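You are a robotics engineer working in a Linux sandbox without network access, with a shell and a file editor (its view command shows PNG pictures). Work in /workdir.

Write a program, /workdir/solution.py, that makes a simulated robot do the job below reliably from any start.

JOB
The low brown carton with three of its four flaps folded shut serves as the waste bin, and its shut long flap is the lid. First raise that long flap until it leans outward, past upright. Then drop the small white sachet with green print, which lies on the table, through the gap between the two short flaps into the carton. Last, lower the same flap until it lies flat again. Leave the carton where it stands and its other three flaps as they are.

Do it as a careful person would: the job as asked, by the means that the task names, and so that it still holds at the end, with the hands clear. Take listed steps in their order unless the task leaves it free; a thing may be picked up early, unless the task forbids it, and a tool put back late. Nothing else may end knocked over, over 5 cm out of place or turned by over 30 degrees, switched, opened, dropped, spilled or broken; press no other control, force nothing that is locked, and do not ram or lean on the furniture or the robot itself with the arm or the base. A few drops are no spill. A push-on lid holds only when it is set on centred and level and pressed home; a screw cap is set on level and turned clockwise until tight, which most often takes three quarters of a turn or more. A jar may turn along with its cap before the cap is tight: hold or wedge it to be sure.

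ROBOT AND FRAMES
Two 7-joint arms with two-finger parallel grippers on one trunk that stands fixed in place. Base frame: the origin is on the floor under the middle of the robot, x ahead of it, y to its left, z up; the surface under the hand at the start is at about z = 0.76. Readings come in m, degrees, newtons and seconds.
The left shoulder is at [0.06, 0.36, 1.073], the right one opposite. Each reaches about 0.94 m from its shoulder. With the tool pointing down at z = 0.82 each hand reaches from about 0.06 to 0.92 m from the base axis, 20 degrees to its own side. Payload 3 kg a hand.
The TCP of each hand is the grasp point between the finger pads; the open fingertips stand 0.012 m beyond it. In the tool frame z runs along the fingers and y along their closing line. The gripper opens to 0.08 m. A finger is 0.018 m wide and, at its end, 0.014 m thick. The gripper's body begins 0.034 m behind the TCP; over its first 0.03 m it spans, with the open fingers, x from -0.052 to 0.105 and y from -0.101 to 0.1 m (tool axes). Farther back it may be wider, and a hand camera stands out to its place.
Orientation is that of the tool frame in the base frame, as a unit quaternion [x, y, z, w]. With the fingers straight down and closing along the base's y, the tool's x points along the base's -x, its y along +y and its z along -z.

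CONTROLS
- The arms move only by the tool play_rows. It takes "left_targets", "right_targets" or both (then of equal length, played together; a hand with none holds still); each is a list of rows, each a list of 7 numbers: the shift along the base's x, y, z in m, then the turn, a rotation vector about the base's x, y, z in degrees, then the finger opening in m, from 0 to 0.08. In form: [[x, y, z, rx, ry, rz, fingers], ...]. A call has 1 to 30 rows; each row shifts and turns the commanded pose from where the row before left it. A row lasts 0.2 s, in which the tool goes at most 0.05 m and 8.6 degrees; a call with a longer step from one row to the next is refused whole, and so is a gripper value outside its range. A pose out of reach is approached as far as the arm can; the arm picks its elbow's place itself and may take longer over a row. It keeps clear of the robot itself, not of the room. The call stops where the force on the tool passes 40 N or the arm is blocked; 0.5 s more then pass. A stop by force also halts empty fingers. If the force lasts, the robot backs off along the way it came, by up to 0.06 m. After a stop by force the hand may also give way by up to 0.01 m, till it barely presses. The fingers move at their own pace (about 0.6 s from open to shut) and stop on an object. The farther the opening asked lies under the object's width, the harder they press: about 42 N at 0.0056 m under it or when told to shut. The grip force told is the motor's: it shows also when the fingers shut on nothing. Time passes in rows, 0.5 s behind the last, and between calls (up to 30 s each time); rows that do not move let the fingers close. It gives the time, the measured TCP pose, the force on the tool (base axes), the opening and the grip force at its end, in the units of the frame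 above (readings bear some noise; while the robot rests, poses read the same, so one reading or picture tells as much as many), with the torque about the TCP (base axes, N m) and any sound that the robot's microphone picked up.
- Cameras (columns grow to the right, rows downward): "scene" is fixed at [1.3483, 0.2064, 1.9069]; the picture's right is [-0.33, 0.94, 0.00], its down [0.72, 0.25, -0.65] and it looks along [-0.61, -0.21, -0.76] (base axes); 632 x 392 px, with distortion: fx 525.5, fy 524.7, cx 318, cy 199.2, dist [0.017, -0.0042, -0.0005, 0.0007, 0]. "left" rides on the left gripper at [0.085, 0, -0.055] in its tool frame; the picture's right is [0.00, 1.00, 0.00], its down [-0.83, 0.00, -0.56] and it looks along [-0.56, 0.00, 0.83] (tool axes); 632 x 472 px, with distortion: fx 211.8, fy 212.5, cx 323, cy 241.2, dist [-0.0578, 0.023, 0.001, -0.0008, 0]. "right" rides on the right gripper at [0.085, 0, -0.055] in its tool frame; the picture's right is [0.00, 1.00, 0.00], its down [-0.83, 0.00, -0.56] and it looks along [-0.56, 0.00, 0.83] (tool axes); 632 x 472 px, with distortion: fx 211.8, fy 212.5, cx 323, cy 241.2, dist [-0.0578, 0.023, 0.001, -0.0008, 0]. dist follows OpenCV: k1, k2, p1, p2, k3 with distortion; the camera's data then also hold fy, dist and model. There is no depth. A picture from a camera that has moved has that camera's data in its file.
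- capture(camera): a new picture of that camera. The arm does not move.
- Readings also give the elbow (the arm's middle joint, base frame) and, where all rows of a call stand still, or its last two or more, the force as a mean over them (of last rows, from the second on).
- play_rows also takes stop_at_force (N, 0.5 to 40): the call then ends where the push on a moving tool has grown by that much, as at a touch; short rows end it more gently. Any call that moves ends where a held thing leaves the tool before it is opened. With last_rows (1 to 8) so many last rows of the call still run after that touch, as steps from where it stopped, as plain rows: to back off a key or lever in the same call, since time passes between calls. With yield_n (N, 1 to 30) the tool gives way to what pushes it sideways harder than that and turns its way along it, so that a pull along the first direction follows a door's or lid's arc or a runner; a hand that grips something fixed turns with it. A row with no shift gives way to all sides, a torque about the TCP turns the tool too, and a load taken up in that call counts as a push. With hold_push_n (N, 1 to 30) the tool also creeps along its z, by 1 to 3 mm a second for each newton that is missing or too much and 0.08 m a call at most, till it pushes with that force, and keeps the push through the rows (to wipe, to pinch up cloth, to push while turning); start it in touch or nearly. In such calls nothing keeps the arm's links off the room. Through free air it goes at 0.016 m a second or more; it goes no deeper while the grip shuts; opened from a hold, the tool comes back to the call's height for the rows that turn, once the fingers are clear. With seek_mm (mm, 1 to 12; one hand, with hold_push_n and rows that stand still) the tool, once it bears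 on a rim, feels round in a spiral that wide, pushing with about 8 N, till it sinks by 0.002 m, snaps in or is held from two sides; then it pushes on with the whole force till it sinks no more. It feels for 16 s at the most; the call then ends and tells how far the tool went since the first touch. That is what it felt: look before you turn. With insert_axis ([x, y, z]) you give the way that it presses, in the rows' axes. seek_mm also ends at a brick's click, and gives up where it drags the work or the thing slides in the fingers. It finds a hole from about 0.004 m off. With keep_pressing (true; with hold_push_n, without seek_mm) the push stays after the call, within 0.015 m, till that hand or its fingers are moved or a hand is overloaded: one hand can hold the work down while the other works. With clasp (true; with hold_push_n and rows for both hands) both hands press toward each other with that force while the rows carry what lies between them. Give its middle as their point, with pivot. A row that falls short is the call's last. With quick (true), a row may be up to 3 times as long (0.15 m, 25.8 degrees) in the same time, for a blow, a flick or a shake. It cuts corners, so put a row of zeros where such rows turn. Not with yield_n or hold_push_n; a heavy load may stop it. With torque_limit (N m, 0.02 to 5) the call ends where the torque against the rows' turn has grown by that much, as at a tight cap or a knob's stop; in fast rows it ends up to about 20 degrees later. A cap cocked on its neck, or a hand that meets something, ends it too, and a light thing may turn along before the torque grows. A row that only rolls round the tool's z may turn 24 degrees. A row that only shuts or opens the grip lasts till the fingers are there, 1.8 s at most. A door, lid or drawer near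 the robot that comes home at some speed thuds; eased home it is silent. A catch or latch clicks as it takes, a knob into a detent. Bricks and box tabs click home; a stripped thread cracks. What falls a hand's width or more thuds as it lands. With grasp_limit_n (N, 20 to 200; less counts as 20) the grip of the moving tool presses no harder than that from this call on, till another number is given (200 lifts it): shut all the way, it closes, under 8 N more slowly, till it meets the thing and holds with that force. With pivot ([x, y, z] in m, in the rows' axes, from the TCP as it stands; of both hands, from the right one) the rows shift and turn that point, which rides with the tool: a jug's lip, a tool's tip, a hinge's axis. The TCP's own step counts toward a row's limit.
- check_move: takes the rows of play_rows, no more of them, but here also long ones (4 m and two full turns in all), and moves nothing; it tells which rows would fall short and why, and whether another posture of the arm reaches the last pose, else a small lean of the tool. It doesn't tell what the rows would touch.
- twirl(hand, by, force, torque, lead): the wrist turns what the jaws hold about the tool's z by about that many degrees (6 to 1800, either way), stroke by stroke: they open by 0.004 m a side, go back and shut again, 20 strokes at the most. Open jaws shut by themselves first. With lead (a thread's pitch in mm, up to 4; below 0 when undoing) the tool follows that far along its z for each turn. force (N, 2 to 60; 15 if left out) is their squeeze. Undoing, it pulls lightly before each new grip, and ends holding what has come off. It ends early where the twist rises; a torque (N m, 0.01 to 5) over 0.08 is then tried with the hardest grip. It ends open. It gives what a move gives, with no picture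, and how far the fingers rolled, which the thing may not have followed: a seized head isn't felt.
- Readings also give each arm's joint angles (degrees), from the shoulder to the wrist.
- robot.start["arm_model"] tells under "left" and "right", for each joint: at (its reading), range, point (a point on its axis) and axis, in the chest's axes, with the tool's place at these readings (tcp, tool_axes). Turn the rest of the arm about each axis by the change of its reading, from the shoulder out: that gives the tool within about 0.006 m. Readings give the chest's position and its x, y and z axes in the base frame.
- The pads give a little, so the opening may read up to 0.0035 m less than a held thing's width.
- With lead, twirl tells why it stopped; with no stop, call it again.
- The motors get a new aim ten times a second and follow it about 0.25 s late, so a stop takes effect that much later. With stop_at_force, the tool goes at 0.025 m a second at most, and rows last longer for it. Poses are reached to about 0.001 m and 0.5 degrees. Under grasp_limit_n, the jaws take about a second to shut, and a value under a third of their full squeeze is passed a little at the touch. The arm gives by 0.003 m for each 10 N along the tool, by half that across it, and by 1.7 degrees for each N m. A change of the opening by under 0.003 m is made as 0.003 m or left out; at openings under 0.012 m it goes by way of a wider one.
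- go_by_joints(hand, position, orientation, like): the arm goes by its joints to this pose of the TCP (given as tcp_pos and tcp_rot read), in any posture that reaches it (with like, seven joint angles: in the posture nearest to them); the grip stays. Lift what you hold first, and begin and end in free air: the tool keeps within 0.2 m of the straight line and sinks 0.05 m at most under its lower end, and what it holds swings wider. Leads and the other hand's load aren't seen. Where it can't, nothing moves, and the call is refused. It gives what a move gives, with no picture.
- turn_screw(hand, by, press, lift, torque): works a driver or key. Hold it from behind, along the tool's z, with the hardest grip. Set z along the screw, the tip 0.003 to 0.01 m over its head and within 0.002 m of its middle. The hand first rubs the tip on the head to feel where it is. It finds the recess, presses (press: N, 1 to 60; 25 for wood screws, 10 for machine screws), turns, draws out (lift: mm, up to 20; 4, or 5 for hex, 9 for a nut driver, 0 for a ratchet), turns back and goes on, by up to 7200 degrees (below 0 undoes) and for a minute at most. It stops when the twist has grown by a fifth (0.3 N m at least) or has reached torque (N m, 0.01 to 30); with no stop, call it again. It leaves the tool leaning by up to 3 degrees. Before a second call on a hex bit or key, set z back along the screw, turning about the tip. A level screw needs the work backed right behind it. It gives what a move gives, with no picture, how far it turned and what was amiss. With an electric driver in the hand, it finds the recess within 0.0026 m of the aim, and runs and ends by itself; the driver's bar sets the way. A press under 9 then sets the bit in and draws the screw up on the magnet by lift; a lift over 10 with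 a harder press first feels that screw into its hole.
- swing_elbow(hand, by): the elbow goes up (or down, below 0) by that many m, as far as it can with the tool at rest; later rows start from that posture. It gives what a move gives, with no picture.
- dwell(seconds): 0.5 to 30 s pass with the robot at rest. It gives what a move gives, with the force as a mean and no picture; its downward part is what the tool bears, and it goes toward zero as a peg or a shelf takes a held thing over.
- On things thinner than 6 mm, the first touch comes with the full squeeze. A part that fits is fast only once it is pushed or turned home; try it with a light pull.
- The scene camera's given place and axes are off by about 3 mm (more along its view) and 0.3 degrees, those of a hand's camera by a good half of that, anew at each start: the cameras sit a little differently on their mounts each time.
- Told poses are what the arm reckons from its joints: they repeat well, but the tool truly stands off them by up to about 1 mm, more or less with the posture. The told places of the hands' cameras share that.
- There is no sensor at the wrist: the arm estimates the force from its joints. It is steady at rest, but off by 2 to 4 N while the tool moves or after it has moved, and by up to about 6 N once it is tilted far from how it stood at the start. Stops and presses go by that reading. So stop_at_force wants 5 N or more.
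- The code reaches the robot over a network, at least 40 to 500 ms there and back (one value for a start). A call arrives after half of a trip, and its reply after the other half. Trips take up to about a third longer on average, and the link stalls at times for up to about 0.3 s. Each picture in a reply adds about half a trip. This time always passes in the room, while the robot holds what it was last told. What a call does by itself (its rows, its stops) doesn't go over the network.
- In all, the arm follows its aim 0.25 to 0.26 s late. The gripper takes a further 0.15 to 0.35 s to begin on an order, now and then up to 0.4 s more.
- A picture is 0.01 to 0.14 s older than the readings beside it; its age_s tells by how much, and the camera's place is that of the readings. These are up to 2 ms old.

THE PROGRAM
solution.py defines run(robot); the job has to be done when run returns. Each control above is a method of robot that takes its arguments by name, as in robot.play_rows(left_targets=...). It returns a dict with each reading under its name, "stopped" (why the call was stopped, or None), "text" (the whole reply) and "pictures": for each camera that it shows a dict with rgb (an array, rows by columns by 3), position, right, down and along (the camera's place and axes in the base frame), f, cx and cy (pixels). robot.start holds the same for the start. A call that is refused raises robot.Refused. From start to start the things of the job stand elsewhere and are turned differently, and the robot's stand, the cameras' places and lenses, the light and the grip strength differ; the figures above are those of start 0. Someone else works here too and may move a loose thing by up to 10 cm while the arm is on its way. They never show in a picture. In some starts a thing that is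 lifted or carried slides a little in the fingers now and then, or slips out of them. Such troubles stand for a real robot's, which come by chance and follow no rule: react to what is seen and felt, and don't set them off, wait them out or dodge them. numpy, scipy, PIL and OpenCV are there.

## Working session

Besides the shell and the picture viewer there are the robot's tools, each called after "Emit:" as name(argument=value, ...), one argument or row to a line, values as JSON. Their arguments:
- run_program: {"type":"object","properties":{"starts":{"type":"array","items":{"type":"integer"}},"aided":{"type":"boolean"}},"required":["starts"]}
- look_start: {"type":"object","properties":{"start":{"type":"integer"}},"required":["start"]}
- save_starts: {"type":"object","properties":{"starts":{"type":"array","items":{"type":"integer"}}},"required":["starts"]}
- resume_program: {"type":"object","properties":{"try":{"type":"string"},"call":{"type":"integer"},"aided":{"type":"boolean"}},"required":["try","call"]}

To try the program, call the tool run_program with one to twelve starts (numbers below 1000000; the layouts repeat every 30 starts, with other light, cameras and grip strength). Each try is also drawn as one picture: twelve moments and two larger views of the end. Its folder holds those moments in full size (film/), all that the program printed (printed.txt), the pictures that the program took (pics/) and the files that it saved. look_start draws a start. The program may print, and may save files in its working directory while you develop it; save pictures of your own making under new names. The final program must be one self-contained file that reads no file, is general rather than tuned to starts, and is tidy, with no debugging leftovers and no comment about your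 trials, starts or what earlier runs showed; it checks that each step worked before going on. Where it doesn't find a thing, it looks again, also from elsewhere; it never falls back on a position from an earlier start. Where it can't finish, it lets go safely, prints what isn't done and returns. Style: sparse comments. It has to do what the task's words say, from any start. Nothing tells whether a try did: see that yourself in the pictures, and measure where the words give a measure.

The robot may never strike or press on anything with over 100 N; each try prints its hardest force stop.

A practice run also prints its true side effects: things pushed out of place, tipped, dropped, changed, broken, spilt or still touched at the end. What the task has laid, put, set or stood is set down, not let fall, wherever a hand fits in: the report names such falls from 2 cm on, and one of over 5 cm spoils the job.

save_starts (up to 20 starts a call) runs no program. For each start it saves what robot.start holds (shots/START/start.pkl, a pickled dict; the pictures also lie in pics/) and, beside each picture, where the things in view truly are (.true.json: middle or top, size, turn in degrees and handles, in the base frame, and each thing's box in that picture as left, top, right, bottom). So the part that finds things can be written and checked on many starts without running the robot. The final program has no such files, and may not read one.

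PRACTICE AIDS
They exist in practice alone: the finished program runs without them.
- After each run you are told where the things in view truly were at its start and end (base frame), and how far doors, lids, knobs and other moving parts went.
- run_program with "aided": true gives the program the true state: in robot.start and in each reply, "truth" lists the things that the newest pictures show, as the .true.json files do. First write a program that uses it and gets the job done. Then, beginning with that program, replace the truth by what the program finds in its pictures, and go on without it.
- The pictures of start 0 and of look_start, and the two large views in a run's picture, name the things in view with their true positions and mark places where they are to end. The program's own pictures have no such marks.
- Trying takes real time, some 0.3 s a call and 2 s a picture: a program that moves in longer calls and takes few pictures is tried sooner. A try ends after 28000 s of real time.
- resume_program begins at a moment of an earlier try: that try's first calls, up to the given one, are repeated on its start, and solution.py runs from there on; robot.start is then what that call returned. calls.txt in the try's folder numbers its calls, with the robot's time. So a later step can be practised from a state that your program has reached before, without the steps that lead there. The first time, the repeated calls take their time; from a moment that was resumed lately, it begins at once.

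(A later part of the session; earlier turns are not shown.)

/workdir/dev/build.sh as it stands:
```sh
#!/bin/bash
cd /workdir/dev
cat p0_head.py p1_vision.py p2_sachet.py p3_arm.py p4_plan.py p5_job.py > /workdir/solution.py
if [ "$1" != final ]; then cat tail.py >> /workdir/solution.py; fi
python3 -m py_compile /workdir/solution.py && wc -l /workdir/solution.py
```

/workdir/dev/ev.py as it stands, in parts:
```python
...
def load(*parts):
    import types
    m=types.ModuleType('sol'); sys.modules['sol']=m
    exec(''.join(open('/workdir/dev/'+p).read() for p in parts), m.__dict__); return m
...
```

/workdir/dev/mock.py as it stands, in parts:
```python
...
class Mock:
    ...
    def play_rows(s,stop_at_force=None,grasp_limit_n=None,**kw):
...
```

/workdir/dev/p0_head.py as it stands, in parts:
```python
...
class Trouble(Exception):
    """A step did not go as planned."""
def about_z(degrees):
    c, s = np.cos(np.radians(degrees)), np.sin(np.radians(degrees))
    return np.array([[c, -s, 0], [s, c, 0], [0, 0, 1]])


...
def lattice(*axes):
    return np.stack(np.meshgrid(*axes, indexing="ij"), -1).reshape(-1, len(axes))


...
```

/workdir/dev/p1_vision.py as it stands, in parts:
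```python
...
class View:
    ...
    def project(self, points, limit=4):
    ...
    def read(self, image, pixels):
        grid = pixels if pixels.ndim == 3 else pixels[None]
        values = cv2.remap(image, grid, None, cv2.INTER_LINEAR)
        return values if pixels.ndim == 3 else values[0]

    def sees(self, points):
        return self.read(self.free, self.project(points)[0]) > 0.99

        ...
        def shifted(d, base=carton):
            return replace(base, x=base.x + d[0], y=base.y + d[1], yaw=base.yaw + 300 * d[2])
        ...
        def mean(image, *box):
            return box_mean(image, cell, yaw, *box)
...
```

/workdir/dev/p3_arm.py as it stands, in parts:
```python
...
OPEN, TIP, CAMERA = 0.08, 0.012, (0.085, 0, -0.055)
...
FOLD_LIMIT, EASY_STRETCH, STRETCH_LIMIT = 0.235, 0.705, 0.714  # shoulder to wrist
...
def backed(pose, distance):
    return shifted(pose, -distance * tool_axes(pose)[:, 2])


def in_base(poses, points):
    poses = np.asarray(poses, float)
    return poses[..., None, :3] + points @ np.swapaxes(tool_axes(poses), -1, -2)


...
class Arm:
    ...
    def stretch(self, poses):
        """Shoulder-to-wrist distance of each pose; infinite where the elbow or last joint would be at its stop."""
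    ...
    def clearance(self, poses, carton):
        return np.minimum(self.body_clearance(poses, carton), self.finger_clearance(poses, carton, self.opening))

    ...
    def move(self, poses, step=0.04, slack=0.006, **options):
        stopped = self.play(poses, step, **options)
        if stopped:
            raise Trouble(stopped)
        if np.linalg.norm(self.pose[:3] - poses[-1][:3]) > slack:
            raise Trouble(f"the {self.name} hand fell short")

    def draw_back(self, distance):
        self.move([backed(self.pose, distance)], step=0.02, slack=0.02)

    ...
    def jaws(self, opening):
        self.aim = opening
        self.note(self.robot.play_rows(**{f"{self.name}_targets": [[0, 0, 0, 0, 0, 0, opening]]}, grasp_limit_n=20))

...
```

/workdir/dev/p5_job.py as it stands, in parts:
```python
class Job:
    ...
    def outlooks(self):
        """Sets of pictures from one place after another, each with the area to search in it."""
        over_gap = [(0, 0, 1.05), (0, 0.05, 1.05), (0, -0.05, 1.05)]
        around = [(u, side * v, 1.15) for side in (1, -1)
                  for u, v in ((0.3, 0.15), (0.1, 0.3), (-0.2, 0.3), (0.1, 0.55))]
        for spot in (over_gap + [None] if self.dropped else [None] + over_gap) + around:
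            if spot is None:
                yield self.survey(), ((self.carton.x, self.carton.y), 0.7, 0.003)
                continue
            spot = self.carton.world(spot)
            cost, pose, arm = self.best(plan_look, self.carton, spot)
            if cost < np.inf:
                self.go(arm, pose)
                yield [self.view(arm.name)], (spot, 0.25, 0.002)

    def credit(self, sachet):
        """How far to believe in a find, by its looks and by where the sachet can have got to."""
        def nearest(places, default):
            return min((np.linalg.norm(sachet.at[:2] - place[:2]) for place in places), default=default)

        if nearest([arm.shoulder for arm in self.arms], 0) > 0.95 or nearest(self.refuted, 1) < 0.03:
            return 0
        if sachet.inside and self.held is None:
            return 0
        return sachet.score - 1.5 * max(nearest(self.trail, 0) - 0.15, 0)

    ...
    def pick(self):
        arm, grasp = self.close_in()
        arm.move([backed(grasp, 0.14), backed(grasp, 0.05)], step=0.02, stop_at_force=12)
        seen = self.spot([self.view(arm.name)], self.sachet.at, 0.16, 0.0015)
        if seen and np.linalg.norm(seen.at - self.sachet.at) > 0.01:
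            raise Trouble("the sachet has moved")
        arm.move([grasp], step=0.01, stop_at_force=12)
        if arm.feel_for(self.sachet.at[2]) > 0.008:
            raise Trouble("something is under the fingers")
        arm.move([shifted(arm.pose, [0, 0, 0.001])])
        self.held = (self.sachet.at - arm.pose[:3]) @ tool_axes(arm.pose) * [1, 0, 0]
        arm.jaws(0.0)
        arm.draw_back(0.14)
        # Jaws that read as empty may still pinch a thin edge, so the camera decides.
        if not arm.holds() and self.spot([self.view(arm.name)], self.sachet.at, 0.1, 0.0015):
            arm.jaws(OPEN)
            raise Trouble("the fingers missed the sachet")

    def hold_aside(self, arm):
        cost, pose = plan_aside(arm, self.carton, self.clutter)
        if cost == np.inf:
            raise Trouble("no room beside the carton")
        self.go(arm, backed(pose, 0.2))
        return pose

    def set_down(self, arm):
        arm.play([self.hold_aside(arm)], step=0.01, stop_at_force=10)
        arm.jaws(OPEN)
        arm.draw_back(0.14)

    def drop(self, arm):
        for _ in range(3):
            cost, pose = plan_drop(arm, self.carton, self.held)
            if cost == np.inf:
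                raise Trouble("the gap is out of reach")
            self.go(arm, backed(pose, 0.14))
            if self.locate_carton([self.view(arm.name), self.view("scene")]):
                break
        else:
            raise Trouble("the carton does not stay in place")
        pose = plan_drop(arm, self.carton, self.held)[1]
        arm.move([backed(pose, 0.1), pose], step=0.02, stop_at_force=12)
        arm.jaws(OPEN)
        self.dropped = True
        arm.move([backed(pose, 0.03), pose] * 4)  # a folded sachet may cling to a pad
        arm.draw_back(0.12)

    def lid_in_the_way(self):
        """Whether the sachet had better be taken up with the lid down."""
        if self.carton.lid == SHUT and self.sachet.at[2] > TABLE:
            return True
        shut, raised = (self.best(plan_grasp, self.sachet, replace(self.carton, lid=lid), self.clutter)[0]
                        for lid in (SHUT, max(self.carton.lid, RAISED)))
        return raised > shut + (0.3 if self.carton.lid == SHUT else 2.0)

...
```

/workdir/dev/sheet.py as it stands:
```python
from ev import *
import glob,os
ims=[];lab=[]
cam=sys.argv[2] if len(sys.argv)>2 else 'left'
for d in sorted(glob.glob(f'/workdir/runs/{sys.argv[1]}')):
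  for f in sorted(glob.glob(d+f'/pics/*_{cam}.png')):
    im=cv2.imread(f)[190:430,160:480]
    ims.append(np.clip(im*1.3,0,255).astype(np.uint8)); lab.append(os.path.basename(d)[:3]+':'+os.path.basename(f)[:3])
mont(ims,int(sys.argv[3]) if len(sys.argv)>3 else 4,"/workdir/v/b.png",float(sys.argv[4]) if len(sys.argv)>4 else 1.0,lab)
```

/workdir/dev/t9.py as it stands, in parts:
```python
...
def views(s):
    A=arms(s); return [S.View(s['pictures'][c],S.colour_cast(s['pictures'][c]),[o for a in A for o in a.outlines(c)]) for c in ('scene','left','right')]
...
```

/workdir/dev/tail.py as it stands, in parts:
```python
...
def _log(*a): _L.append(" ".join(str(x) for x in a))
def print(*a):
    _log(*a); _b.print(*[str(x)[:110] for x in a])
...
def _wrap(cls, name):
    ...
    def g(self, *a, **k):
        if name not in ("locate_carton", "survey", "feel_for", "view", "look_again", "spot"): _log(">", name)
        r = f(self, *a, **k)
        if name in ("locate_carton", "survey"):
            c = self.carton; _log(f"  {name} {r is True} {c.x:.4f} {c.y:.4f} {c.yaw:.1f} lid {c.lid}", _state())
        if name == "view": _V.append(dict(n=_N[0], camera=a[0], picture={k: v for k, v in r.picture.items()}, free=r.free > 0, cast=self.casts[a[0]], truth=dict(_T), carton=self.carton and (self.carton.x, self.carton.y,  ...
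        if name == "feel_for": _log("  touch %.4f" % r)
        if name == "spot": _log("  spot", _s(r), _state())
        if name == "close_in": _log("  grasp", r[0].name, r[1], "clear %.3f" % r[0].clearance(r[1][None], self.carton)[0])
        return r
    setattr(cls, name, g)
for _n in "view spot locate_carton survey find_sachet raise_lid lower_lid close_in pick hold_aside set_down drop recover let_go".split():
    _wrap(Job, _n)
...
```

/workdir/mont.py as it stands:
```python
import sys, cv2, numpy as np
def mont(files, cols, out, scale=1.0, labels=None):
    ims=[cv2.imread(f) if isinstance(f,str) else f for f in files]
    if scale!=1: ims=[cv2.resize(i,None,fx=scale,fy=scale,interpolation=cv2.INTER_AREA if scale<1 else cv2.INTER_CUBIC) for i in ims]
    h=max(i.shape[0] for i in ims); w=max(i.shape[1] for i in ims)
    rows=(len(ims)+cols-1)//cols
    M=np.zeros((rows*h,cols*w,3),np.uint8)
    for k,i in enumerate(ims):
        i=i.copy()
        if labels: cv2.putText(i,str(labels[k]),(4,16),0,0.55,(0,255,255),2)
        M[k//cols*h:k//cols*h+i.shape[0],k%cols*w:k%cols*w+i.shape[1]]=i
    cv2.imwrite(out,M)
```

View /workdir/v/b.png

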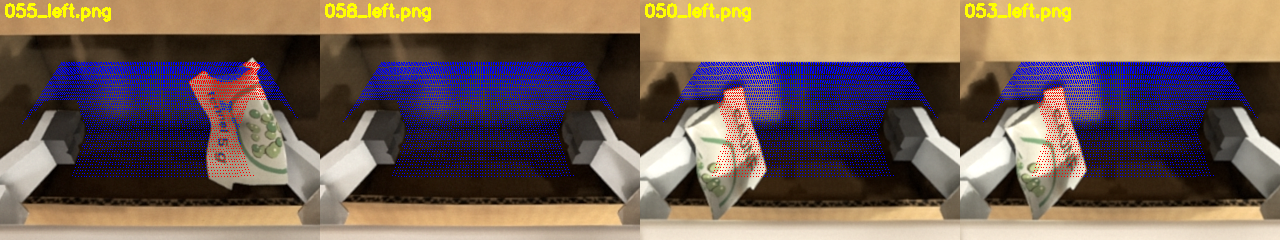

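```bash
cd /workdir/dev; python3 - <<'E'
s=open('p5_job.py').read()
old=s[s.index("        arm.jaws(OPEN)\n        self.dropped = True"):s.index("    def lid_in_the_way")]
new='''        arm.jaws(OPEN)
        self.shake_off(arm)
        self.dropped = True
        self.trail.append(arm.rest[:2])
        arm.draw_back(0.12)

    def clings(self, arm):
        """Whether something pale shows round the open fingers, against the carton's brown inside."""
        view = self.view(arm.name)
        points = in_base(arm.pose, lattice([0.01], np.arange(-0.06, 0.06, 0.001), np.arange(-0.02, 0.045, 0.001)))
        pixels = view.project(points[view.sees(points)])[0]
        light, warmth = view.read(view.log[..., 2], pixels), view.read(view.warmth, pixels)
        return np.mean((warmth < 0.2) & (light > np.median(light) + 0.3)) > 0.01

    def shake_off(self, arm):
        """A folded sachet may hang on a finger: shakes the hand in the gap till the fingers are bare."""
        pose, along = arm.pose, about_z(self.carton.yaw)[:, 0]
        strokes = [[shifted(pose, k * along) for k in np.linspace(-0.05, 0.05, 11)],
                   [backed(pose, k) for k in np.linspace(0, 0.07, 8)]]
        for stroke in map(np.array, 3 * strokes):
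            if not self.clings(arm):
                return
            clear = (arm.clearance(stroke, self.carton) > 0.008) & (arm.stretch(stroke) < STRETCH_LIMIT)
            ends = stroke[clear][[0, 0, -1, -1]] if clear.any() else []
            arm.move([*ends] * 4 + [pose], step=0.12, quick=True)
        if self.clings(arm):
            arm.jaws(0.0)
            raise Trouble("the sachet hangs on a finger")

'''
s=s.replace(old,new)
old=s[s.index("        for spot in (over_gap + [None] if self.dropped"):s.index("    def credit")]
print(old)
new=old.replace("+ around:","+ around + [None]:").replace("(spot, 0.25, 0.002)","(spot, 0.35, 0.002)")
s=s.replace(old,new)
open('p5_job.py','w').write(s)
t=open('tail.py').read()
t=t.replace('"look_again", "spot"): _log','"look_again", "spot", "clings"): _log').replace('        if name == "feel_for"','        if name == "clings": _log("  clings", r)\n        if name == "feel_for"').replace("set_down drop recover","set_down drop clings recover")
open('tail.py','w').write(t)
E
./build.sh; cat sum.sh; cat brief.py
```

```text
        for spot in (over_gap + [None] if self.dropped else [None] + over_gap) + around:
            if spot is None:
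                yield self.survey(), ((self.carton.x, self.carton.y), 0.7, 0.003)
                continue
            spot = self.carton.world(spot)
            cost, pose, arm = self.best(plan_look, self.carton, spot)
            if cost < np.inf:
                self.go(arm, pose)
                yield [self.view(arm.name)], (spot, 0.25, 0.002)


1146 /workdir/solution.py
#!/bin/bash
for d in /workdir/runs/$1_start*; do f=$d/log.txt; echo "== ${d##*start}: thud $(grep -c thud $f); $(grep -E '^  touch' $f | tr -d '\n') grip $(grep -oE ' o0\.0[0-6][0-9]* ' $f | tr -d ' \n' | cut -c1-42) $(grep inside $f | cut -c1-68) $(grep Setback $f | tr '\n' ';')"; done
import sys,re
for f in sys.argv[1:]:
    L=open(f).read().split('\n'); k=next((i for i,l in enumerate(L) if 'injected' in l),0); print('==',f); out=[]
    for l in L[k:]:
        if l.startswith('>'): out.append(l[2:])
        elif l.startswith('  spot'):
            m=re.search(r'sachet (\[.*\])',l); out.append('{'+re.sub(r'\s+',' ',l[7:].split('TRUE')[0]).strip()+' T'+(m.group(1) if m else '')+'}')
        elif l.startswith('Setback'): out.append('\n!!'+l[9:50])
        elif l.startswith('  grasp'): out.append(re.sub(r'\s+',' ',l))
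        elif l.startswith('END'): out.append('END '+l[l.find('lid'):])
        elif l.startswith('  touch'): out.append(l.strip())
    print(' '.join(out))
```

Emit:
run_program(
  starts=[9004,9002,9015,9016,9019,9020,9023,9028],
  aided=true,
)

```text
start 9004: the program ran to its end; ended at 112 s after 54 calls; force stops 0; side effects: none; picture: runs/027_start9004/film.png
truly, at the start (base frame, m): small stock carton back flap middle [0.695, -0.164, 0.912], turned to -90.0 degrees (shut -90.0, open 60.0); fennel sachet middle [0.801, 0.092, 0.763]; small stock carton middle [0.626, -0.16, 0.833], turned -93.0 degrees; small stock carton right flap middle [0.619, -0.278, 0.907], turned to -90.0 degrees (shut -90.0, open 60.0); small stock carton front flap middle [0.43, -0.148, 0.946], turned to 60.0 degrees (shut -90.0, open 60.0); small stock carton left flap middle [0.633, -0.042, 0.907], turned to -90.0 degrees (shut -90.0, open 60.0); thin parcel tape roll middle [0.55, 0.2, 0.778], turned -90.0 degrees; small kraft card middle [0.754, 0.428, 0.852], turned -90.0 degrees
truly, at the end (base frame, m): small stock carton back flap middle [0.695, -0.164, 0.912], turned to -90.0 degrees (shut -90.0, open 60.0); small stock carton middle [0.626, -0.16, 0.833], turned -93.0 degrees; small stock carton front flap middle [0.43, -0.148, 0.946], turned to 60.0 degrees (shut -90.0, open 60.0); small stock carton right flap middle [0.619, -0.278, 0.907], turned to -90.0 degrees (shut -90.0, open 60.0)
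truly, parts that move: small stock carton back flap turns from -90 (shut) to 60 (open) degrees: -90 at the start, -90 to 36.3 on the way, -90 at the end; small stock carton right flap turns from -90 (shut) to 60 (open) degrees: -90 at the start, -90 to -90 on the way, -90 at the end; small stock carton front flap turns from -90 (shut) to 60 (open) degrees: 60 at the start, 60 to 60 on the way, 60 at the end; small stock carton left flap turns from -90 (shut) to 60 (open) degrees: -90 at the start, -90 to -90 on the way, -90 at the end

start 9002: the program ran to its end; ended at 114 s after 51 calls; force stops 0; side effects: none; picture: runs/027_start9002/film.png
truly, at the start (base frame, m): small stock carton back flap middle [0.657, -0.177, 0.912], turned to -90.0 degrees (shut -90.0, open 60.0); fennel sachet middle [0.751, 0.092, 0.763]; small stock carton middle [0.588, -0.171, 0.833], turned -95.0 degrees; small stock carton right flap middle [0.577, -0.289, 0.907], turned to -90.0 degrees (shut -90.0, open 60.0); small stock carton front flap middle [0.393, -0.153, 0.946], turned to 60.0 degrees (shut -90.0, open 60.0); small stock carton left flap middle [0.599, -0.053, 0.907], turned to -90.0 degrees (shut -90.0, open 60.0)
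truly, at the end (base frame, m): small stock carton back flap middle [0.657, -0.177, 0.912], turned to -90.0 degrees (shut -90.0, open 60.0); small stock carton middle [0.588, -0.171, 0.833], turned -95.0 degrees; small stock carton right flap middle [0.577, -0.289, 0.907], turned to -90.0 degrees (shut -90.0, open 60.0); small stock carton front flap middle [0.393, -0.153, 0.946], turned to 60.0 degrees (shut -90.0, open 60.0)
truly, parts that move: small stock carton back flap turns from -90 (shut) to 60 (open) degrees: -90 at the start, -90 to 37.7 on the way, -90 at the end; small stock carton right flap turns from -90 (shut) to 60 (open) degrees: -90 at the start, -90 to -90 on the way, -90 at the end; small stock carton front flap turns from -90 (shut) to 60 (open) degrees: 60 at the start, 60 to 60 on the way, 60 at the end; small stock carton left flap turns from -90 (shut) to 60 (open) degrees: -90 at the start, -90 to -90 on the way, -90 at the end

start 9015: the program ran to its end; ended at 102 s after 50 calls; force stops 0; side effects: none; picture: runs/027_start9015/film.png
truly, at the start (base frame, m): small stock carton back flap middle [0.734, -0.102, 0.912], turned to -90.0 degrees (shut -90.0, open 60.0); fennel sachet middle [0.801, 0.142, 0.763]; small stock carton middle [0.665, -0.102, 0.833], turned -90.0 degrees; small stock carton front flap middle [0.469, -0.102, 0.946], turned to 60.0 degrees (shut -90.0, open 60.0); small stock carton right flap middle [0.665, -0.221, 0.907], turned to -90.0 degrees (shut -90.0, open 60.0); small stock carton left flap middle [0.665, 0.016, 0.907], turned to -90.0 degrees (shut -90.0, open 60.0); thin parcel tape roll middle [0.55, 0.25, 0.778], turned -90.0 degrees
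truly, at the end (base frame, m): small stock carton back flap middle [0.734, -0.102, 0.912], turned to -90.0 degrees (shut -90.0, open 60.0); small stock carton middle [0.665, -0.102, 0.833], turned -90.0 degrees; small stock carton front flap middle [0.469, -0.102, 0.946], turned to 60.0 degrees (shut -90.0, open 60.0); small stock carton right flap middle [0.665, -0.221, 0.907], turned to -90.0 degrees (shut -90.0, open 60.0)
truly, parts that move: small stock carton back flap turns from -90 (shut) to 60 (open) degrees: -90 at the start, -90 to 36.9 on the way, -90 at the end; small stock carton front flap turns from -90 (shut) to 60 (open) degrees: 60 at the start, 60 to 60 on the way, 60 at the end; small stock carton right flap turns from -90 (shut) to 60 (open) degrees: -90 at the start, -90 to -90 on the way, -90 at the end; small stock carton left flap turns from -90 (shut) to 60 (open) degrees: -90 at the start, -90 to -90 on the way, -90 at the end

start 9016: the program ran to its end; ended at 111 s after 51 calls; force stops 0; side effects: none; picture: runs/027_start9016/film.png
truly, at the start (base frame, m): small stock carton back flap middle [0.681, -0.126, 0.912], turned to -90.0 degrees (shut -90.0, open 60.0); fennel sachet middle [0.751, 0.142, 0.763]; small stock carton middle [0.612, -0.124, 0.833], turned -92.0 degrees; small stock carton right flap middle [0.609, -0.242, 0.907], turned to -90.0 degrees (shut -90.0, open 60.0); small stock carton left flap middle [0.615, -0.006, 0.907], turned to -90.0 degrees (shut -90.0, open 60.0); small stock carton front flap middle [0.416, -0.119, 0.946], turned to 60.0 degrees (shut -90.0, open 60.0); thin parcel tape roll middle [0.5, 0.25, 0.778], turned -90.0 degrees
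truly, at the end (base frame, m): small stock carton back flap middle [0.681, -0.126, 0.912], turned to -90.0 degrees (shut -90.0, open 60.0); small stock carton middle [0.612, -0.124, 0.833], turned -92.0 degrees; small stock carton right flap middle [0.609, -0.242, 0.907], turned to -90.0 degrees (shut -90.0, open 60.0); small stock carton front flap middle [0.416, -0.119, 0.946], turned to 60.0 degrees (shut -90.0, open 60.0)
truly, parts that move: small stock carton back flap turns from -90 (shut) to 60 (open) degrees: -90 at the start, -90 to 36.1 on the way, -90 at the end; small stock carton right flap turns from -90 (shut) to 60 (open) degrees: -90 at the start, -90 to -90 on the way, -90 at the end; small stock carton left flap turns from -90 (shut) to 60 (open) degrees: -90 at the start, -90 to -90 on the way, -90 at the end; small stock carton front flap turns from -90 (shut) to 60 (open) degrees: 60 at the start, 60 to 60 on the way, 60 at the end

start 9019: the program ran to its end; ended at 103 s after 50 calls; force stops 0; side effects: none; picture: runs/027_start9019/film.png
truly, at the start (base frame, m): small stock carton back flap middle [0.708, -0.179, 0.912], turned to -90.0 degrees (shut -90.0, open 60.0); fennel sachet middle [0.801, 0.092, 0.763]; small stock carton middle [0.639, -0.181, 0.833], turned -89.0 degrees; small stock carton front flap middle [0.443, -0.186, 0.946], turned to 60.0 degrees (shut -90.0, open 60.0); small stock carton left flap middle [0.636, -0.063, 0.907], turned to -90.0 degrees (shut -90.0, open 60.0); small stock carton right flap middle [0.642, -0.3, 0.907], turned to -90.0 degrees (shut -90.0, open 60.0); thin parcel tape roll middle [0.55, 0.2, 0.778], turned -90.0 degrees
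truly, at the end (base frame, m): small stock carton back flap middle [0.708, -0.179, 0.912], turned to -90.0 degrees (shut -90.0, open 60.0); small stock carton middle [0.639, -0.181, 0.833], turned -89.0 degrees; small stock carton front flap middle [0.443, -0.186, 0.946], turned to 60.0 degrees (shut -90.0, open 60.0); small stock carton right flap middle [0.642, -0.3, 0.907], turned to -90.0 degrees (shut -90.0, open 60.0)
truly, parts that move: small stock carton back flap turns from -90 (shut) to 60 (open) degrees: -90 at the start, -90 to 37.2 on the way, -90 at the end; small stock carton front flap turns from -90 (shut) to 60 (open) degrees: 60 at the start, 60 to 60 on the way, 60 at the end; small stock carton left flap turns from -90 (shut) to 60 (open) degrees: -90 at the start, -90 to -90 on the way, -90 at the end; small stock carton right flap turns from -90 (shut) to 60 (open) degrees: -90 at the start, -90 to -90 on the way, -90 at the end

start 9020: the program ran to its end; ended at 270 s after 134 calls; force stops 4, the hardest at 48 N; side effects: tape spent was pushed out of place; carton stock2 was pushed out of place; carton stock2 left was changed; carton stock2 front is still touched; picture: runs/027_start9020/film.png
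truly, at the start (base frame, m): small stock carton back flap middle [0.689, -0.057, 0.912], turned to -90.0 degrees (shut -90.0, open 60.0); fennel sachet middle [0.801, 0.192, 0.763]; small stock carton middle [0.62, -0.056, 0.833], turned -91.0 degrees; small stock carton front flap middle [0.424, -0.053, 0.946], turned to 60.0 degrees (shut -90.0, open 60.0); small stock carton left flap middle [0.622, 0.062, 0.907], turned to -90.0 degrees (shut -90.0, open 60.0); small stock carton right flap middle [0.618, -0.175, 0.907], turned to -90.0 degrees (shut -90.0, open 60.0)
truly, at the end (base frame, m): small stock carton back flap middle [0.456, 0.198, 1.005], turned to -3.3 degrees (shut -90.0, open 60.0); small stock carton middle [0.382, 0.163, 0.825], turned -76.0 degrees; small stock carton left flap middle [0.317, 0.284, 0.913], turned to -63.7 degrees (shut -90.0, open 60.0)
truly, parts that move: small stock carton back flap turns from -90 (shut) to 60 (open) degrees: -90 at the start, -90 to 59.3 on the way, -3.3 at the end; small stock carton front flap turns from -90 (shut) to 60 (open) degrees: 60 at the start, 59.7 to 60 on the way, 59.7 at the end; small stock carton left flap turns from -90 (shut) to 60 (open) degrees: -90 at the start, -90 to -59.7 on the way, -63.7 at the end; small stock carton right flap turns from -90 (shut) to 60 (open) degrees: -90 at the start, -90 to -90 on the way, -90 at the end
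Setback: the sachet hangs on a finger
Setback: stopped in row 23 (left hand): the force on the tool passed its limit at 48 N (the readings are from after the
Setback: stopped in row 19 (left hand): the force on the tool passed its limit at 45 N (the readings are from after the
Setback: stopped in row 18 (left hand): the force on the tool passed its limit at 45 N (the readings are from after the
Setback: stopped in row 16 (left hand): the force on the tool passed its limit at 44 N (the readings are from after the
Setback: the carton is not to be seen
Setback: the carton is not to be seen
Setback: the carton is not to be seen
Setback: the carton is not to be seen
Setback: the carton is not to be seen
Setback: the carton is not to be seen
Not done: the lid does not lie flat

start 9023: the program ran to its end; ended at 183 s after 103 calls; force stops 0; side effects: carton stock2 was pushed out of place; tape spent was pushed out of place; carton stock2 left was changed; picture: runs/027_start9023/film.png
truly, at the start (base frame, m): small stock carton back flap middle [0.733, -0.069, 0.912], turned to -90.0 degrees (shut -90.0, open 60.0); fennel sachet middle [0.801, 0.192, 0.763]; small stock carton middle [0.664, -0.069, 0.833], turned -90.0 degrees; small stock carton right flap middle [0.664, -0.187, 0.907], turned to -90.0 degrees (shut -90.0, open 60.0); small stock carton front flap middle [0.468, -0.07, 0.946], turned to 60.0 degrees (shut -90.0, open 60.0); small stock carton left flap middle [0.664, 0.049, 0.907], turned to -90.0 degrees (shut -90.0, open 60.0)
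truly, at the end (base frame, m): small stock carton back flap middle [0.843, 0.199, 0.966], turned to 38.3 degrees (shut -90.0, open 60.0); fennel sachet middle [0.679, 0.205, 0.779]; small stock carton middle [0.663, 0.199, 0.833], turned -90.0 degrees; small stock carton front flap middle [0.468, 0.199, 0.946], turned to 60.0 degrees (shut -90.0, open 60.0); small stock carton left flap middle [0.663, 0.322, 0.931], turned to -69.6 degrees (shut -90.0, open 60.0)
truly, parts that move: small stock carton back flap turns from -90 (shut) to 60 (open) degrees: -90 at the start, -90 to 38.3 on the way, 38.3 at the end; small stock carton right flap turns from -90 (shut) to 60 (open) degrees: -90 at the start, -90 to -90 on the way, -90 at the end; small stock carton front flap turns from -90 (shut) to 60 (open) degrees: 60 at the start, 60 to 60 on the way, 60 at the end; small stock carton left flap turns from -90 (shut) to 60 (open) degrees: -90 at the start, -90 to -61.5 on the way, -69.6 at the end
Setback: the sachet hangs on a finger
Setback: the carton is not to be seen
Setback: the carton is not to be seen
Setback: the carton is not to be seen
Setback: the carton is not to be seen
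Setback: the carton is not to be seen
Setback: the carton is not to be seen
Setback: the carton is not to be seen
Setback: the carton is not to be seen
Setback: the carton is not to be seen
Setback: the carton is not to be seen
Not done: the sachet is not in the carton and the lid does not lie flat

start 9028: the program ran to its end; ended at 101 s after 50 calls; force stops 0; side effects: none; picture: runs/027_start9028/film.png
truly, at the start (base frame, m): small stock carton back flap middle [0.686, -0.145, 0.912], turned to -90.0 degrees (shut -90.0, open 60.0); fennel sachet middle [0.801, 0.142, 0.763]; small stock carton middle [0.617, -0.145, 0.833], turned -90.0 degrees; small stock carton right flap middle [0.617, -0.263, 0.907], turned to -90.0 degrees (shut -90.0, open 60.0); small stock carton front flap middle [0.421, -0.144, 0.946], turned to 60.0 degrees (shut -90.0, open 60.0); small stock carton left flap middle [0.617, -0.027, 0.907], turned to -90.0 degrees (shut -90.0, open 60.0)
truly, at the end (base frame, m): small stock carton back flap middle [0.686, -0.145, 0.912], turned to -90.0 degrees (shut -90.0, open 60.0); small stock carton middle [0.617, -0.145, 0.833], turned -90.0 degrees; small stock carton front flap middle [0.421, -0.144, 0.946], turned to 60.0 degrees (shut -90.0, open 60.0); small stock carton right flap middle [0.617, -0.263, 0.907], turned to -90.0 degrees (shut -90.0, open 60.0)
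truly, parts that move: small stock carton back flap turns from -90 (shut) to 60 (open) degrees: -90 at the start, -90 to 36.2 on the way, -90 at the end; small stock carton right flap turns from -90 (shut) to 60 (open) degrees: -90 at the start, -90 to -90 on the way, -90 at the end; small stock carton front flap turns from -90 (shut) to 60 (open) degrees: 60 at the start, 60 to 60 on the way, 60 at the end; small stock carton left flap turns from -90 (shut) to 60 (open) degrees: -90 at the start, -90 to -90 on the way, -90 at the end
```

```bash
cd /workdir/runs; for s in 9020 9023; do echo == $s; sed -n '/^> drop/,$p' 027_start$s/log.txt | cut -c1-190 | head -34; done; grep -c 'clings True' 027*/log.txt
```

```text
== 9020
> drop
   #29 l t66.6 n4 [0.7026, 0.2196, 0.9809] F[-0.6, -0.4, -1.2] o0.0026 J[24, 24, -15, 100, 13, 57, -91]  
   #30 l t69.1 n8 [0.6186, -0.0624, 1.039] F[-0.9, 1.0, -1.7] o0.0022 J[45, 29, -10, 83, 5, 69, -57]  
  locate_carton True 0.6216 -0.0587 -1.0 lid 35.0    TRUE [0.62, -0.056, 0.833] -91.0 lid 36.4 sachet [0.617, -0.047, 1.042]
   #33 l t76.9 n7 [0.6212, -0.063, 0.9004] F[-0.7, 0.3, -0.8] o0.0026 J[45, 38, -9, 89, 7, 53, -58]  
   #34 l t78.7 n1 [0.621, -0.0634, 0.9007] F[-0.3, 0.3, -0.7] o0.0797 J[45, 38, -9, 89, 7, 53, -58]  
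  clings True
   #36 l t80.5 n1 [0.621, -0.0634, 0.9007] F[-0.3, 0.4, -0.7] o0.0797 J[45, 38, -9, 89, 7, 53, -58]  
  clings True
   #38 l t85.7 n17 [0.6212, -0.0631, 0.9011] F[-0.5, 0.5, -2.2] o0.0797 J[44, 38, -8, 89, 6, 53, -57]  
  clings True
   #40 l t87.6 n1 [0.6209, -0.0641, 0.9002] F[-0.3, -0.5, -1.2] o0.0797 J[44, 38, -8, 89, 6, 53, -57]  
  clings True
   #42 l t92.7 n17 [0.6213, -0.0629, 0.9012] F[-0.5, -0.4, -1.5] o0.0797 J[44, 38, -9, 89, 7, 54, -58]  
  clings True
   #44 l t94.5 n1 [0.621, -0.0637, 0.9005] F[-1.1, 1.0, -0.4] o0.0797 J[45, 38, -9, 90, 7, 53, -58]  
  clings True
   #46 l t99.6 n17 [0.6211, -0.0638, 0.9031] F[-0.4, -0.1, 0.7] o0.0797 J[44, 38, -9, 89, 7, 53, -58]  
  clings True
   #48 l t104.4 n1 [0.621, -0.0634, 0.9006] F[0.7, -0.5, -1.9] o0.0 J[44, 38, -9, 89, 7, 53, -58]  
Setback: the sachet hangs on a finger
> recover
> set_down
> hold_aside
   #51 l t110.0 n9 [0.627, 0.2602, 0.9775] F[0.2, -4.8, 1.1] o0.0 J[25, 11, -16, 119, 4, 50, -84]  
   #52 l t113.7 n21 [0.6262, 0.2576, 0.9223] F[-1.4, -4.0, -0.8] o0.0 J[28, 17, -18, 121, 7, 43, -86] stopped in row 7 (left hand): touch ['heard: thud']
   #53 l t115.5 n1 [0.6265, 0.2573, 0.9223] F[-0.8, -3.2, -1.5] o0.08 J[28, 17, -18, 121, 7, 43, -86]  
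   #54 l t118.0 n8 [0.6265, 0.2583, 1.0616] F[-0.3, 0.2, -2.2] o0.08 J[27, 5, -18, 114, 2, 61, -82]  
   #55 l t120.6 n8 [0.4207, 0.4197, 1.2201] F[0.7, -1.1, -2.4] o0.08 J[20, -38, -21, 130, -12, 87, -87]  
  locate_carton False 0.6320 0.1988 -1.4 lid 35.0    TRUE [0.632, 0.201, 0.833] -91.0 lid 43.6 sachet [0.624, 0.23, 0.779]
  survey False 0.6320 0.1988 -1.4 lid 51.0    TRUE [0.632, 0.201, 0.833] -91.0 lid 43.6 sachet [0.624, 0.23, 0.779]
> find_sachet
  locate_carton True 0.6318 0.1989 -1.4 lid 51.0    TRUE [0.632, 0.201, 0.833] -91.0 lid 43.6 sachet [0.624, 0.23, 0.779]
  survey False 0.6318 0.1989 -1.4 lid 51.0    TRUE [0.632, 0.201, 0.833] -91.0 lid 43.6 sachet [0.624, 0.23, 0.779]
== 9023
> drop
   #29 l t65.2 n2 [0.7603, 0.2003, 0.979] F[0.0, -1.1, -3.6] o0.0025 J[17, 35, -5, 81, 3, 64, -82]  
   #30 l t67.7 n8 [0.6616, -0.0676, 1.0401] F[-1.1, -0.7, -0.6] o0.0025 J[36, 38, -1, 68, 0, 74, -55]  
  locate_carton True 0.6656 -0.0697 -0.1 lid 35.0    TRUE [0.664, -0.069, 0.833] -90.0 lid 34.9 sachet [0.66, -0.054, 1.041]
   #33 l t75.5 n8 [0.6655, -0.0695, 0.9007] F[-1.4, 0.8, -1.3] o0.0025 J[37, 45, -2, 76, 2, 59, -55]  
   #34 l t77.4 n1 [0.6654, -0.0695, 0.9007] F[-1.2, 1.0, -1.2] o0.0796 J[37, 45, -2, 76, 2, 59, -55]  
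  clings True
   #36 l t79.0 n1 [0.6654, -0.0695, 0.9007] F[-1.2, 1.1, -1.3] o0.0796 J[37, 45, -2, 76, 2, 59, -55]  
  clings True
   #38 l t83.9 n17 [0.6664, -0.0709, 0.9032] F[-0.6, -2.2, -0.1] o0.0796 J[36, 46, -1, 75, 1, 59, -55]  
  clings True
   #40 l t85.5 n1 [0.6648, -0.0686, 0.8979] F[0.5, -1.9, -2.5] o0.0796 J[36, 46, -1, 76, 1, 58, -55]  
  clings True
   #42 l t90.6 n17 [0.665, -0.0692, 0.9008] F[-1.6, -0.6, -2.5] o0.0796 J[36, 45, -1, 76, 0, 59, -55]  
  clings True
   #44 l t92.2 n1 [0.666, -0.0695, 0.9] F[-2.2, -1.1, -2.7] o0.0796 J[36, 46, -1, 76, 0, 59, -55]  
  clings True
   #46 l t97.3 n17 [0.6647, -0.0695, 0.9009] F[0.8, -0.6, -2.9] o0.0796 J[36, 45, 0, 76, 0, 58, -55]  
  clings True
   #48 l t102.9 n1 [0.6646, -0.0695, 0.901] F[0.7, -0.5, -2.6] o0.0 J[36, 45, 0, 76, 0, 58, -55]  
Setback: the sachet hangs on a finger
> recover
> set_down
> hold_aside
   #51 l t109.2 n9 [0.6666, 0.2487, 0.9759] F[-1.1, -1.5, -1.6] o0.0 J[16, 18, -6, 110, 2, 53, -81]  
   #52 l t114.0 n20 [0.6667, 0.2444, 0.8914] F[-2.4, -6.2, -2.1] o0.0 J[18, 25, -8, 112, 4, 43, -82] stopped in row 10 (left hand): touch ['heard: thud']
   #53 l t115.9 n1 [0.6671, 0.2447, 0.8918] F[-3.4, -6.7, -0.6] o0.0796 J[18, 25, -7, 112, 5, 43, -82]  
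   #54 l t119.2 n8 [0.6678, 0.2477, 1.0319] F[-0.7, -1.1, -2.5] o0.0798 J[17, 14, -7, 106, 2, 60, -81]  
   #55 l t121.9 n9 [0.4196, 0.4193, 1.2194] F[1.0, -1.2, -3.5] o0.0798 J[10, -37, -14, 130, -9, 85, -90]  
Setback: the carton is not to be seen
> recover
Setback: the carton is not to be seen
> recover
Setback: the carton is not to be seen
027_start9002/log.txt:0
027_start9004/log.txt:0
027_start9015/log.txt:0
027_start9016/log.txt:0
027_start9019/log.txt:0
027_start9020/log.txt:7
027_start9023/log.txt:7
027_start9028/log.txt:0
```

```bash
cd /workdir/dev; cat > t39.py <<'E'
from ev import *
import pickle
ims=[];lab=[]
for s in (9020,9023,9004):
    V=pickle.load(open(f'/workdir/runs/027_start{s}/views.pkl','rb'))
    V=[v for v in V if v['camera']=='left' and v['picture']['position'][2]<0.99 and abs(v['picture']['position'][0]-v['carton'][0])<0.1 and v['n']>33]
    for v in ([V[0],V[1],V[2],V[-1]] if len(V)>3 else V):
        ims.append(np.clip(v['picture']['rgb'][190:430,160:480,::-1]*1.3,0,255).astype(np.uint8)); lab.append(f"{s}:{v['n']}")
mont(ims,4,'/workdir/v/b.png',1.0,lab)
E
python3 t39.py
```

```text
(no output)
```

View /workdir/v/b.png

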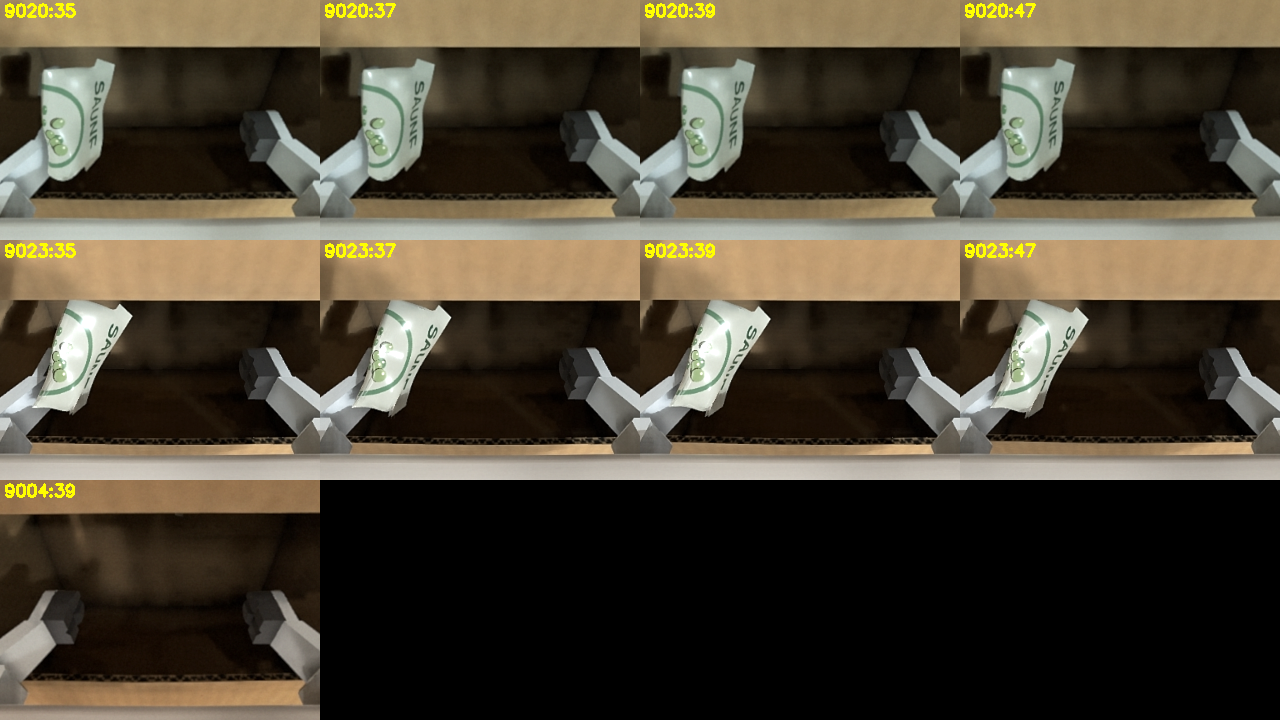

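```bash
cd /workdir; cat > solution.py <<'E'
def run(robot):
    O=0.08
    def rows(r,**k): return robot.play_rows(left_targets=[[*x,0,0,0,O] if len(x)==3 else x for x in r],**k)
    def pic(t,r):
        robot.capture(camera='left'); print(t,r['stopped'],r['left_opening'],r['left_tcp_pos'])
    Z=[0,0,0]
    pic('along',rows([[0.04,0,0],Z]+[[-0.08,0,0],Z,[0.08,0,0],Z]*4+[[-0.04,0,0]],quick=True))
    pic('across',rows([[0,0.025,0],Z]+[[0,-0.05,0],Z,[0,0.05,0],Z]*4+[[0,-0.025,0]],quick=True))
    r=rows([[0,0,0,0,0,0,0.0]],grasp_limit_n=20); pic('shut',r)
    pic('open',rows([Z]))
    pic('twist',rows([[0,0,0,0,0,12,O]]+[[0,0,0,0,0,-24,O],Z,[0,0,0,0,0,24,O],Z]*4+[[0,0,0,0,0,-12,O]],quick=True))
    pic('scrape',rows([[0,0.012,0]]*3+[[0,0,0.02]]*3))
E
```

```text
(no output)
```

Emit:
resume_program(
  try="027_start9020",
  call=34,
)

```text
start 9020: the program ran to its end; ended at 105 s after 12 calls; force stops 0; side effects: none; picture: runs/028_start9020/film.png
truly, at the start (base frame, m): small stock carton back flap middle [0.689, -0.057, 0.912], turned to -90.0 degrees (shut -90.0, open 60.0); fennel sachet middle [0.801, 0.192, 0.763]; small stock carton middle [0.62, -0.056, 0.833], turned -91.0 degrees; small stock carton front flap middle [0.424, -0.053, 0.946], turned to 60.0 degrees (shut -90.0, open 60.0); small stock carton left flap middle [0.622, 0.062, 0.907], turned to -90.0 degrees (shut -90.0, open 60.0); small stock carton right flap middle [0.618, -0.175, 0.907], turned to -90.0 degrees (shut -90.0, open 60.0)
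truly, at the end (base frame, m): small stock carton back flap middle [0.797, -0.059, 0.967], turned to 36.4 degrees (shut -90.0, open 60.0); fennel sachet middle [0.565, -0.026, 0.778]; small stock carton middle [0.62, -0.056, 0.833], turned -91.0 degrees; small stock carton left flap middle [0.622, 0.062, 0.907], turned to -90.0 degrees (shut -90.0, open 60.0); small stock carton right flap middle [0.618, -0.175, 0.907], turned to -90.0 degrees (shut -90.0, open 60.0); small stock carton front flap middle [0.424, -0.053, 0.946], turned to 60.0 degrees (shut -90.0, open 60.0); thin parcel tape roll middle [0.55, 0.3, 0.778], turned -90.0 degrees; small kraft card middle [1.022, -0.082, 0.791], turned -88.0 degrees; narrow foam corner middle [0.814, -0.407, 0.822], turned 146.0 degrees
truly, parts that move: small stock carton back flap turns from -90 (shut) to 60 (open) degrees: -90 at the start, -90 to 36.4 on the way, 36.4 at the end; small stock carton front flap turns from -90 (shut) to 60 (open) degrees: 60 at the start, 60 to 60 on the way, 60 at the end; small stock carton left flap turns from -90 (shut) to 60 (open) degrees: -90 at the start, -90 to -90 on the way, -90 at the end; small stock carton right flap turns from -90 (shut) to 60 (open) degrees: -90 at the start, -90 to -90 on the way, -90 at the end
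along None 0.0797 [0.6211, -0.0636, 0.9012]
across None 0.0797 [0.6215, -0.0637, 0.9013]
shut None 0.0 [0.6211, -0.0637, 0.9009]
open None 0.0797 [0.6211, -0.0637, 0.9009]
twist None 0.0797 [0.6213, -0.064, 0.901]
scrape None 0.0797 [0.6215, -0.0272, 0.9611]
```

Emit:
resume_program(
  try="027_start9023",
  call=34,
)

```text
start 9023: the program ran to its end; ended at 105 s after 12 calls; force stops 0; side effects: none; picture: runs/029_start9023/film.png
truly, at the start (base frame, m): small stock carton back flap middle [0.733, -0.069, 0.912], turned to -90.0 degrees (shut -90.0, open 60.0); fennel sachet middle [0.801, 0.192, 0.763]; small stock carton middle [0.664, -0.069, 0.833], turned -90.0 degrees; small stock carton right flap middle [0.664, -0.187, 0.907], turned to -90.0 degrees (shut -90.0, open 60.0); small stock carton front flap middle [0.468, -0.07, 0.946], turned to 60.0 degrees (shut -90.0, open 60.0); small stock carton left flap middle [0.664, 0.049, 0.907], turned to -90.0 degrees (shut -90.0, open 60.0)
truly, at the end (base frame, m): small stock carton back flap middle [0.84, -0.068, 0.968], turned to 35.3 degrees (shut -90.0, open 60.0); fennel sachet middle [0.662, -0.068, 0.78]; small stock carton middle [0.664, -0.069, 0.833], turned -90.0 degrees; small stock carton left flap middle [0.664, 0.05, 0.907], turned to -90.0 degrees (shut -90.0, open 60.0); small stock carton right flap middle [0.664, -0.187, 0.907], turned to -90.0 degrees (shut -90.0, open 60.0); small stock carton front flap middle [0.468, -0.07, 0.946], turned to 60.0 degrees (shut -90.0, open 60.0); thin parcel tape roll middle [0.55, 0.3, 0.778], turned -90.0 degrees; small kraft card middle [1.022, -0.082, 0.791], turned -88.0 degrees; narrow foam corner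 middle [0.814, -0.406, 0.822], turned 146.0 degrees; medium kraft card middle [1.027, -0.121, 0.769], turned -89.0 degrees; small kraft card middle [1.064, -0.08, 0.838], turned -88.0 degrees; foam corner with cards middle [1.041, -0.081, 0.829], turned 92.0 degrees; medium kraft card middle [1.057, -0.095, 0.768], turned -90.0 degrees
truly, parts that move: small stock carton back flap turns from -90 (shut) to 60 (open) degrees: -90 at the start, -90 to 35.3 on the way, 35.3 at the end; small stock carton right flap turns from -90 (shut) to 60 (open) degrees: -90 at the start, -90 to -90 on the way, -90 at the end; small stock carton front flap turns from -90 (shut) to 60 (open) degrees: 60 at the start, 60 to 60 on the way, 60 at the end; small stock carton left flap turns from -90 (shut) to 60 (open) degrees: -90 at the start, -90 to -90 on the way, -90 at the end
along None 0.0796 [0.6656, -0.07, 0.9003]
across None 0.0796 [0.6653, -0.0695, 0.9005]
shut None 0.0 [0.6654, -0.07, 0.9004]
open None 0.08 [0.6654, -0.07, 0.9004]
twist None 0.08 [0.6655, -0.07, 0.9006]
scrape None 0.08 [0.6653, -0.0334, 0.9608]
```

```bash
cd /workdir/dev; python3 sheet.py '02[89]*' left 6 0.66
```

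```text
(no output)
```

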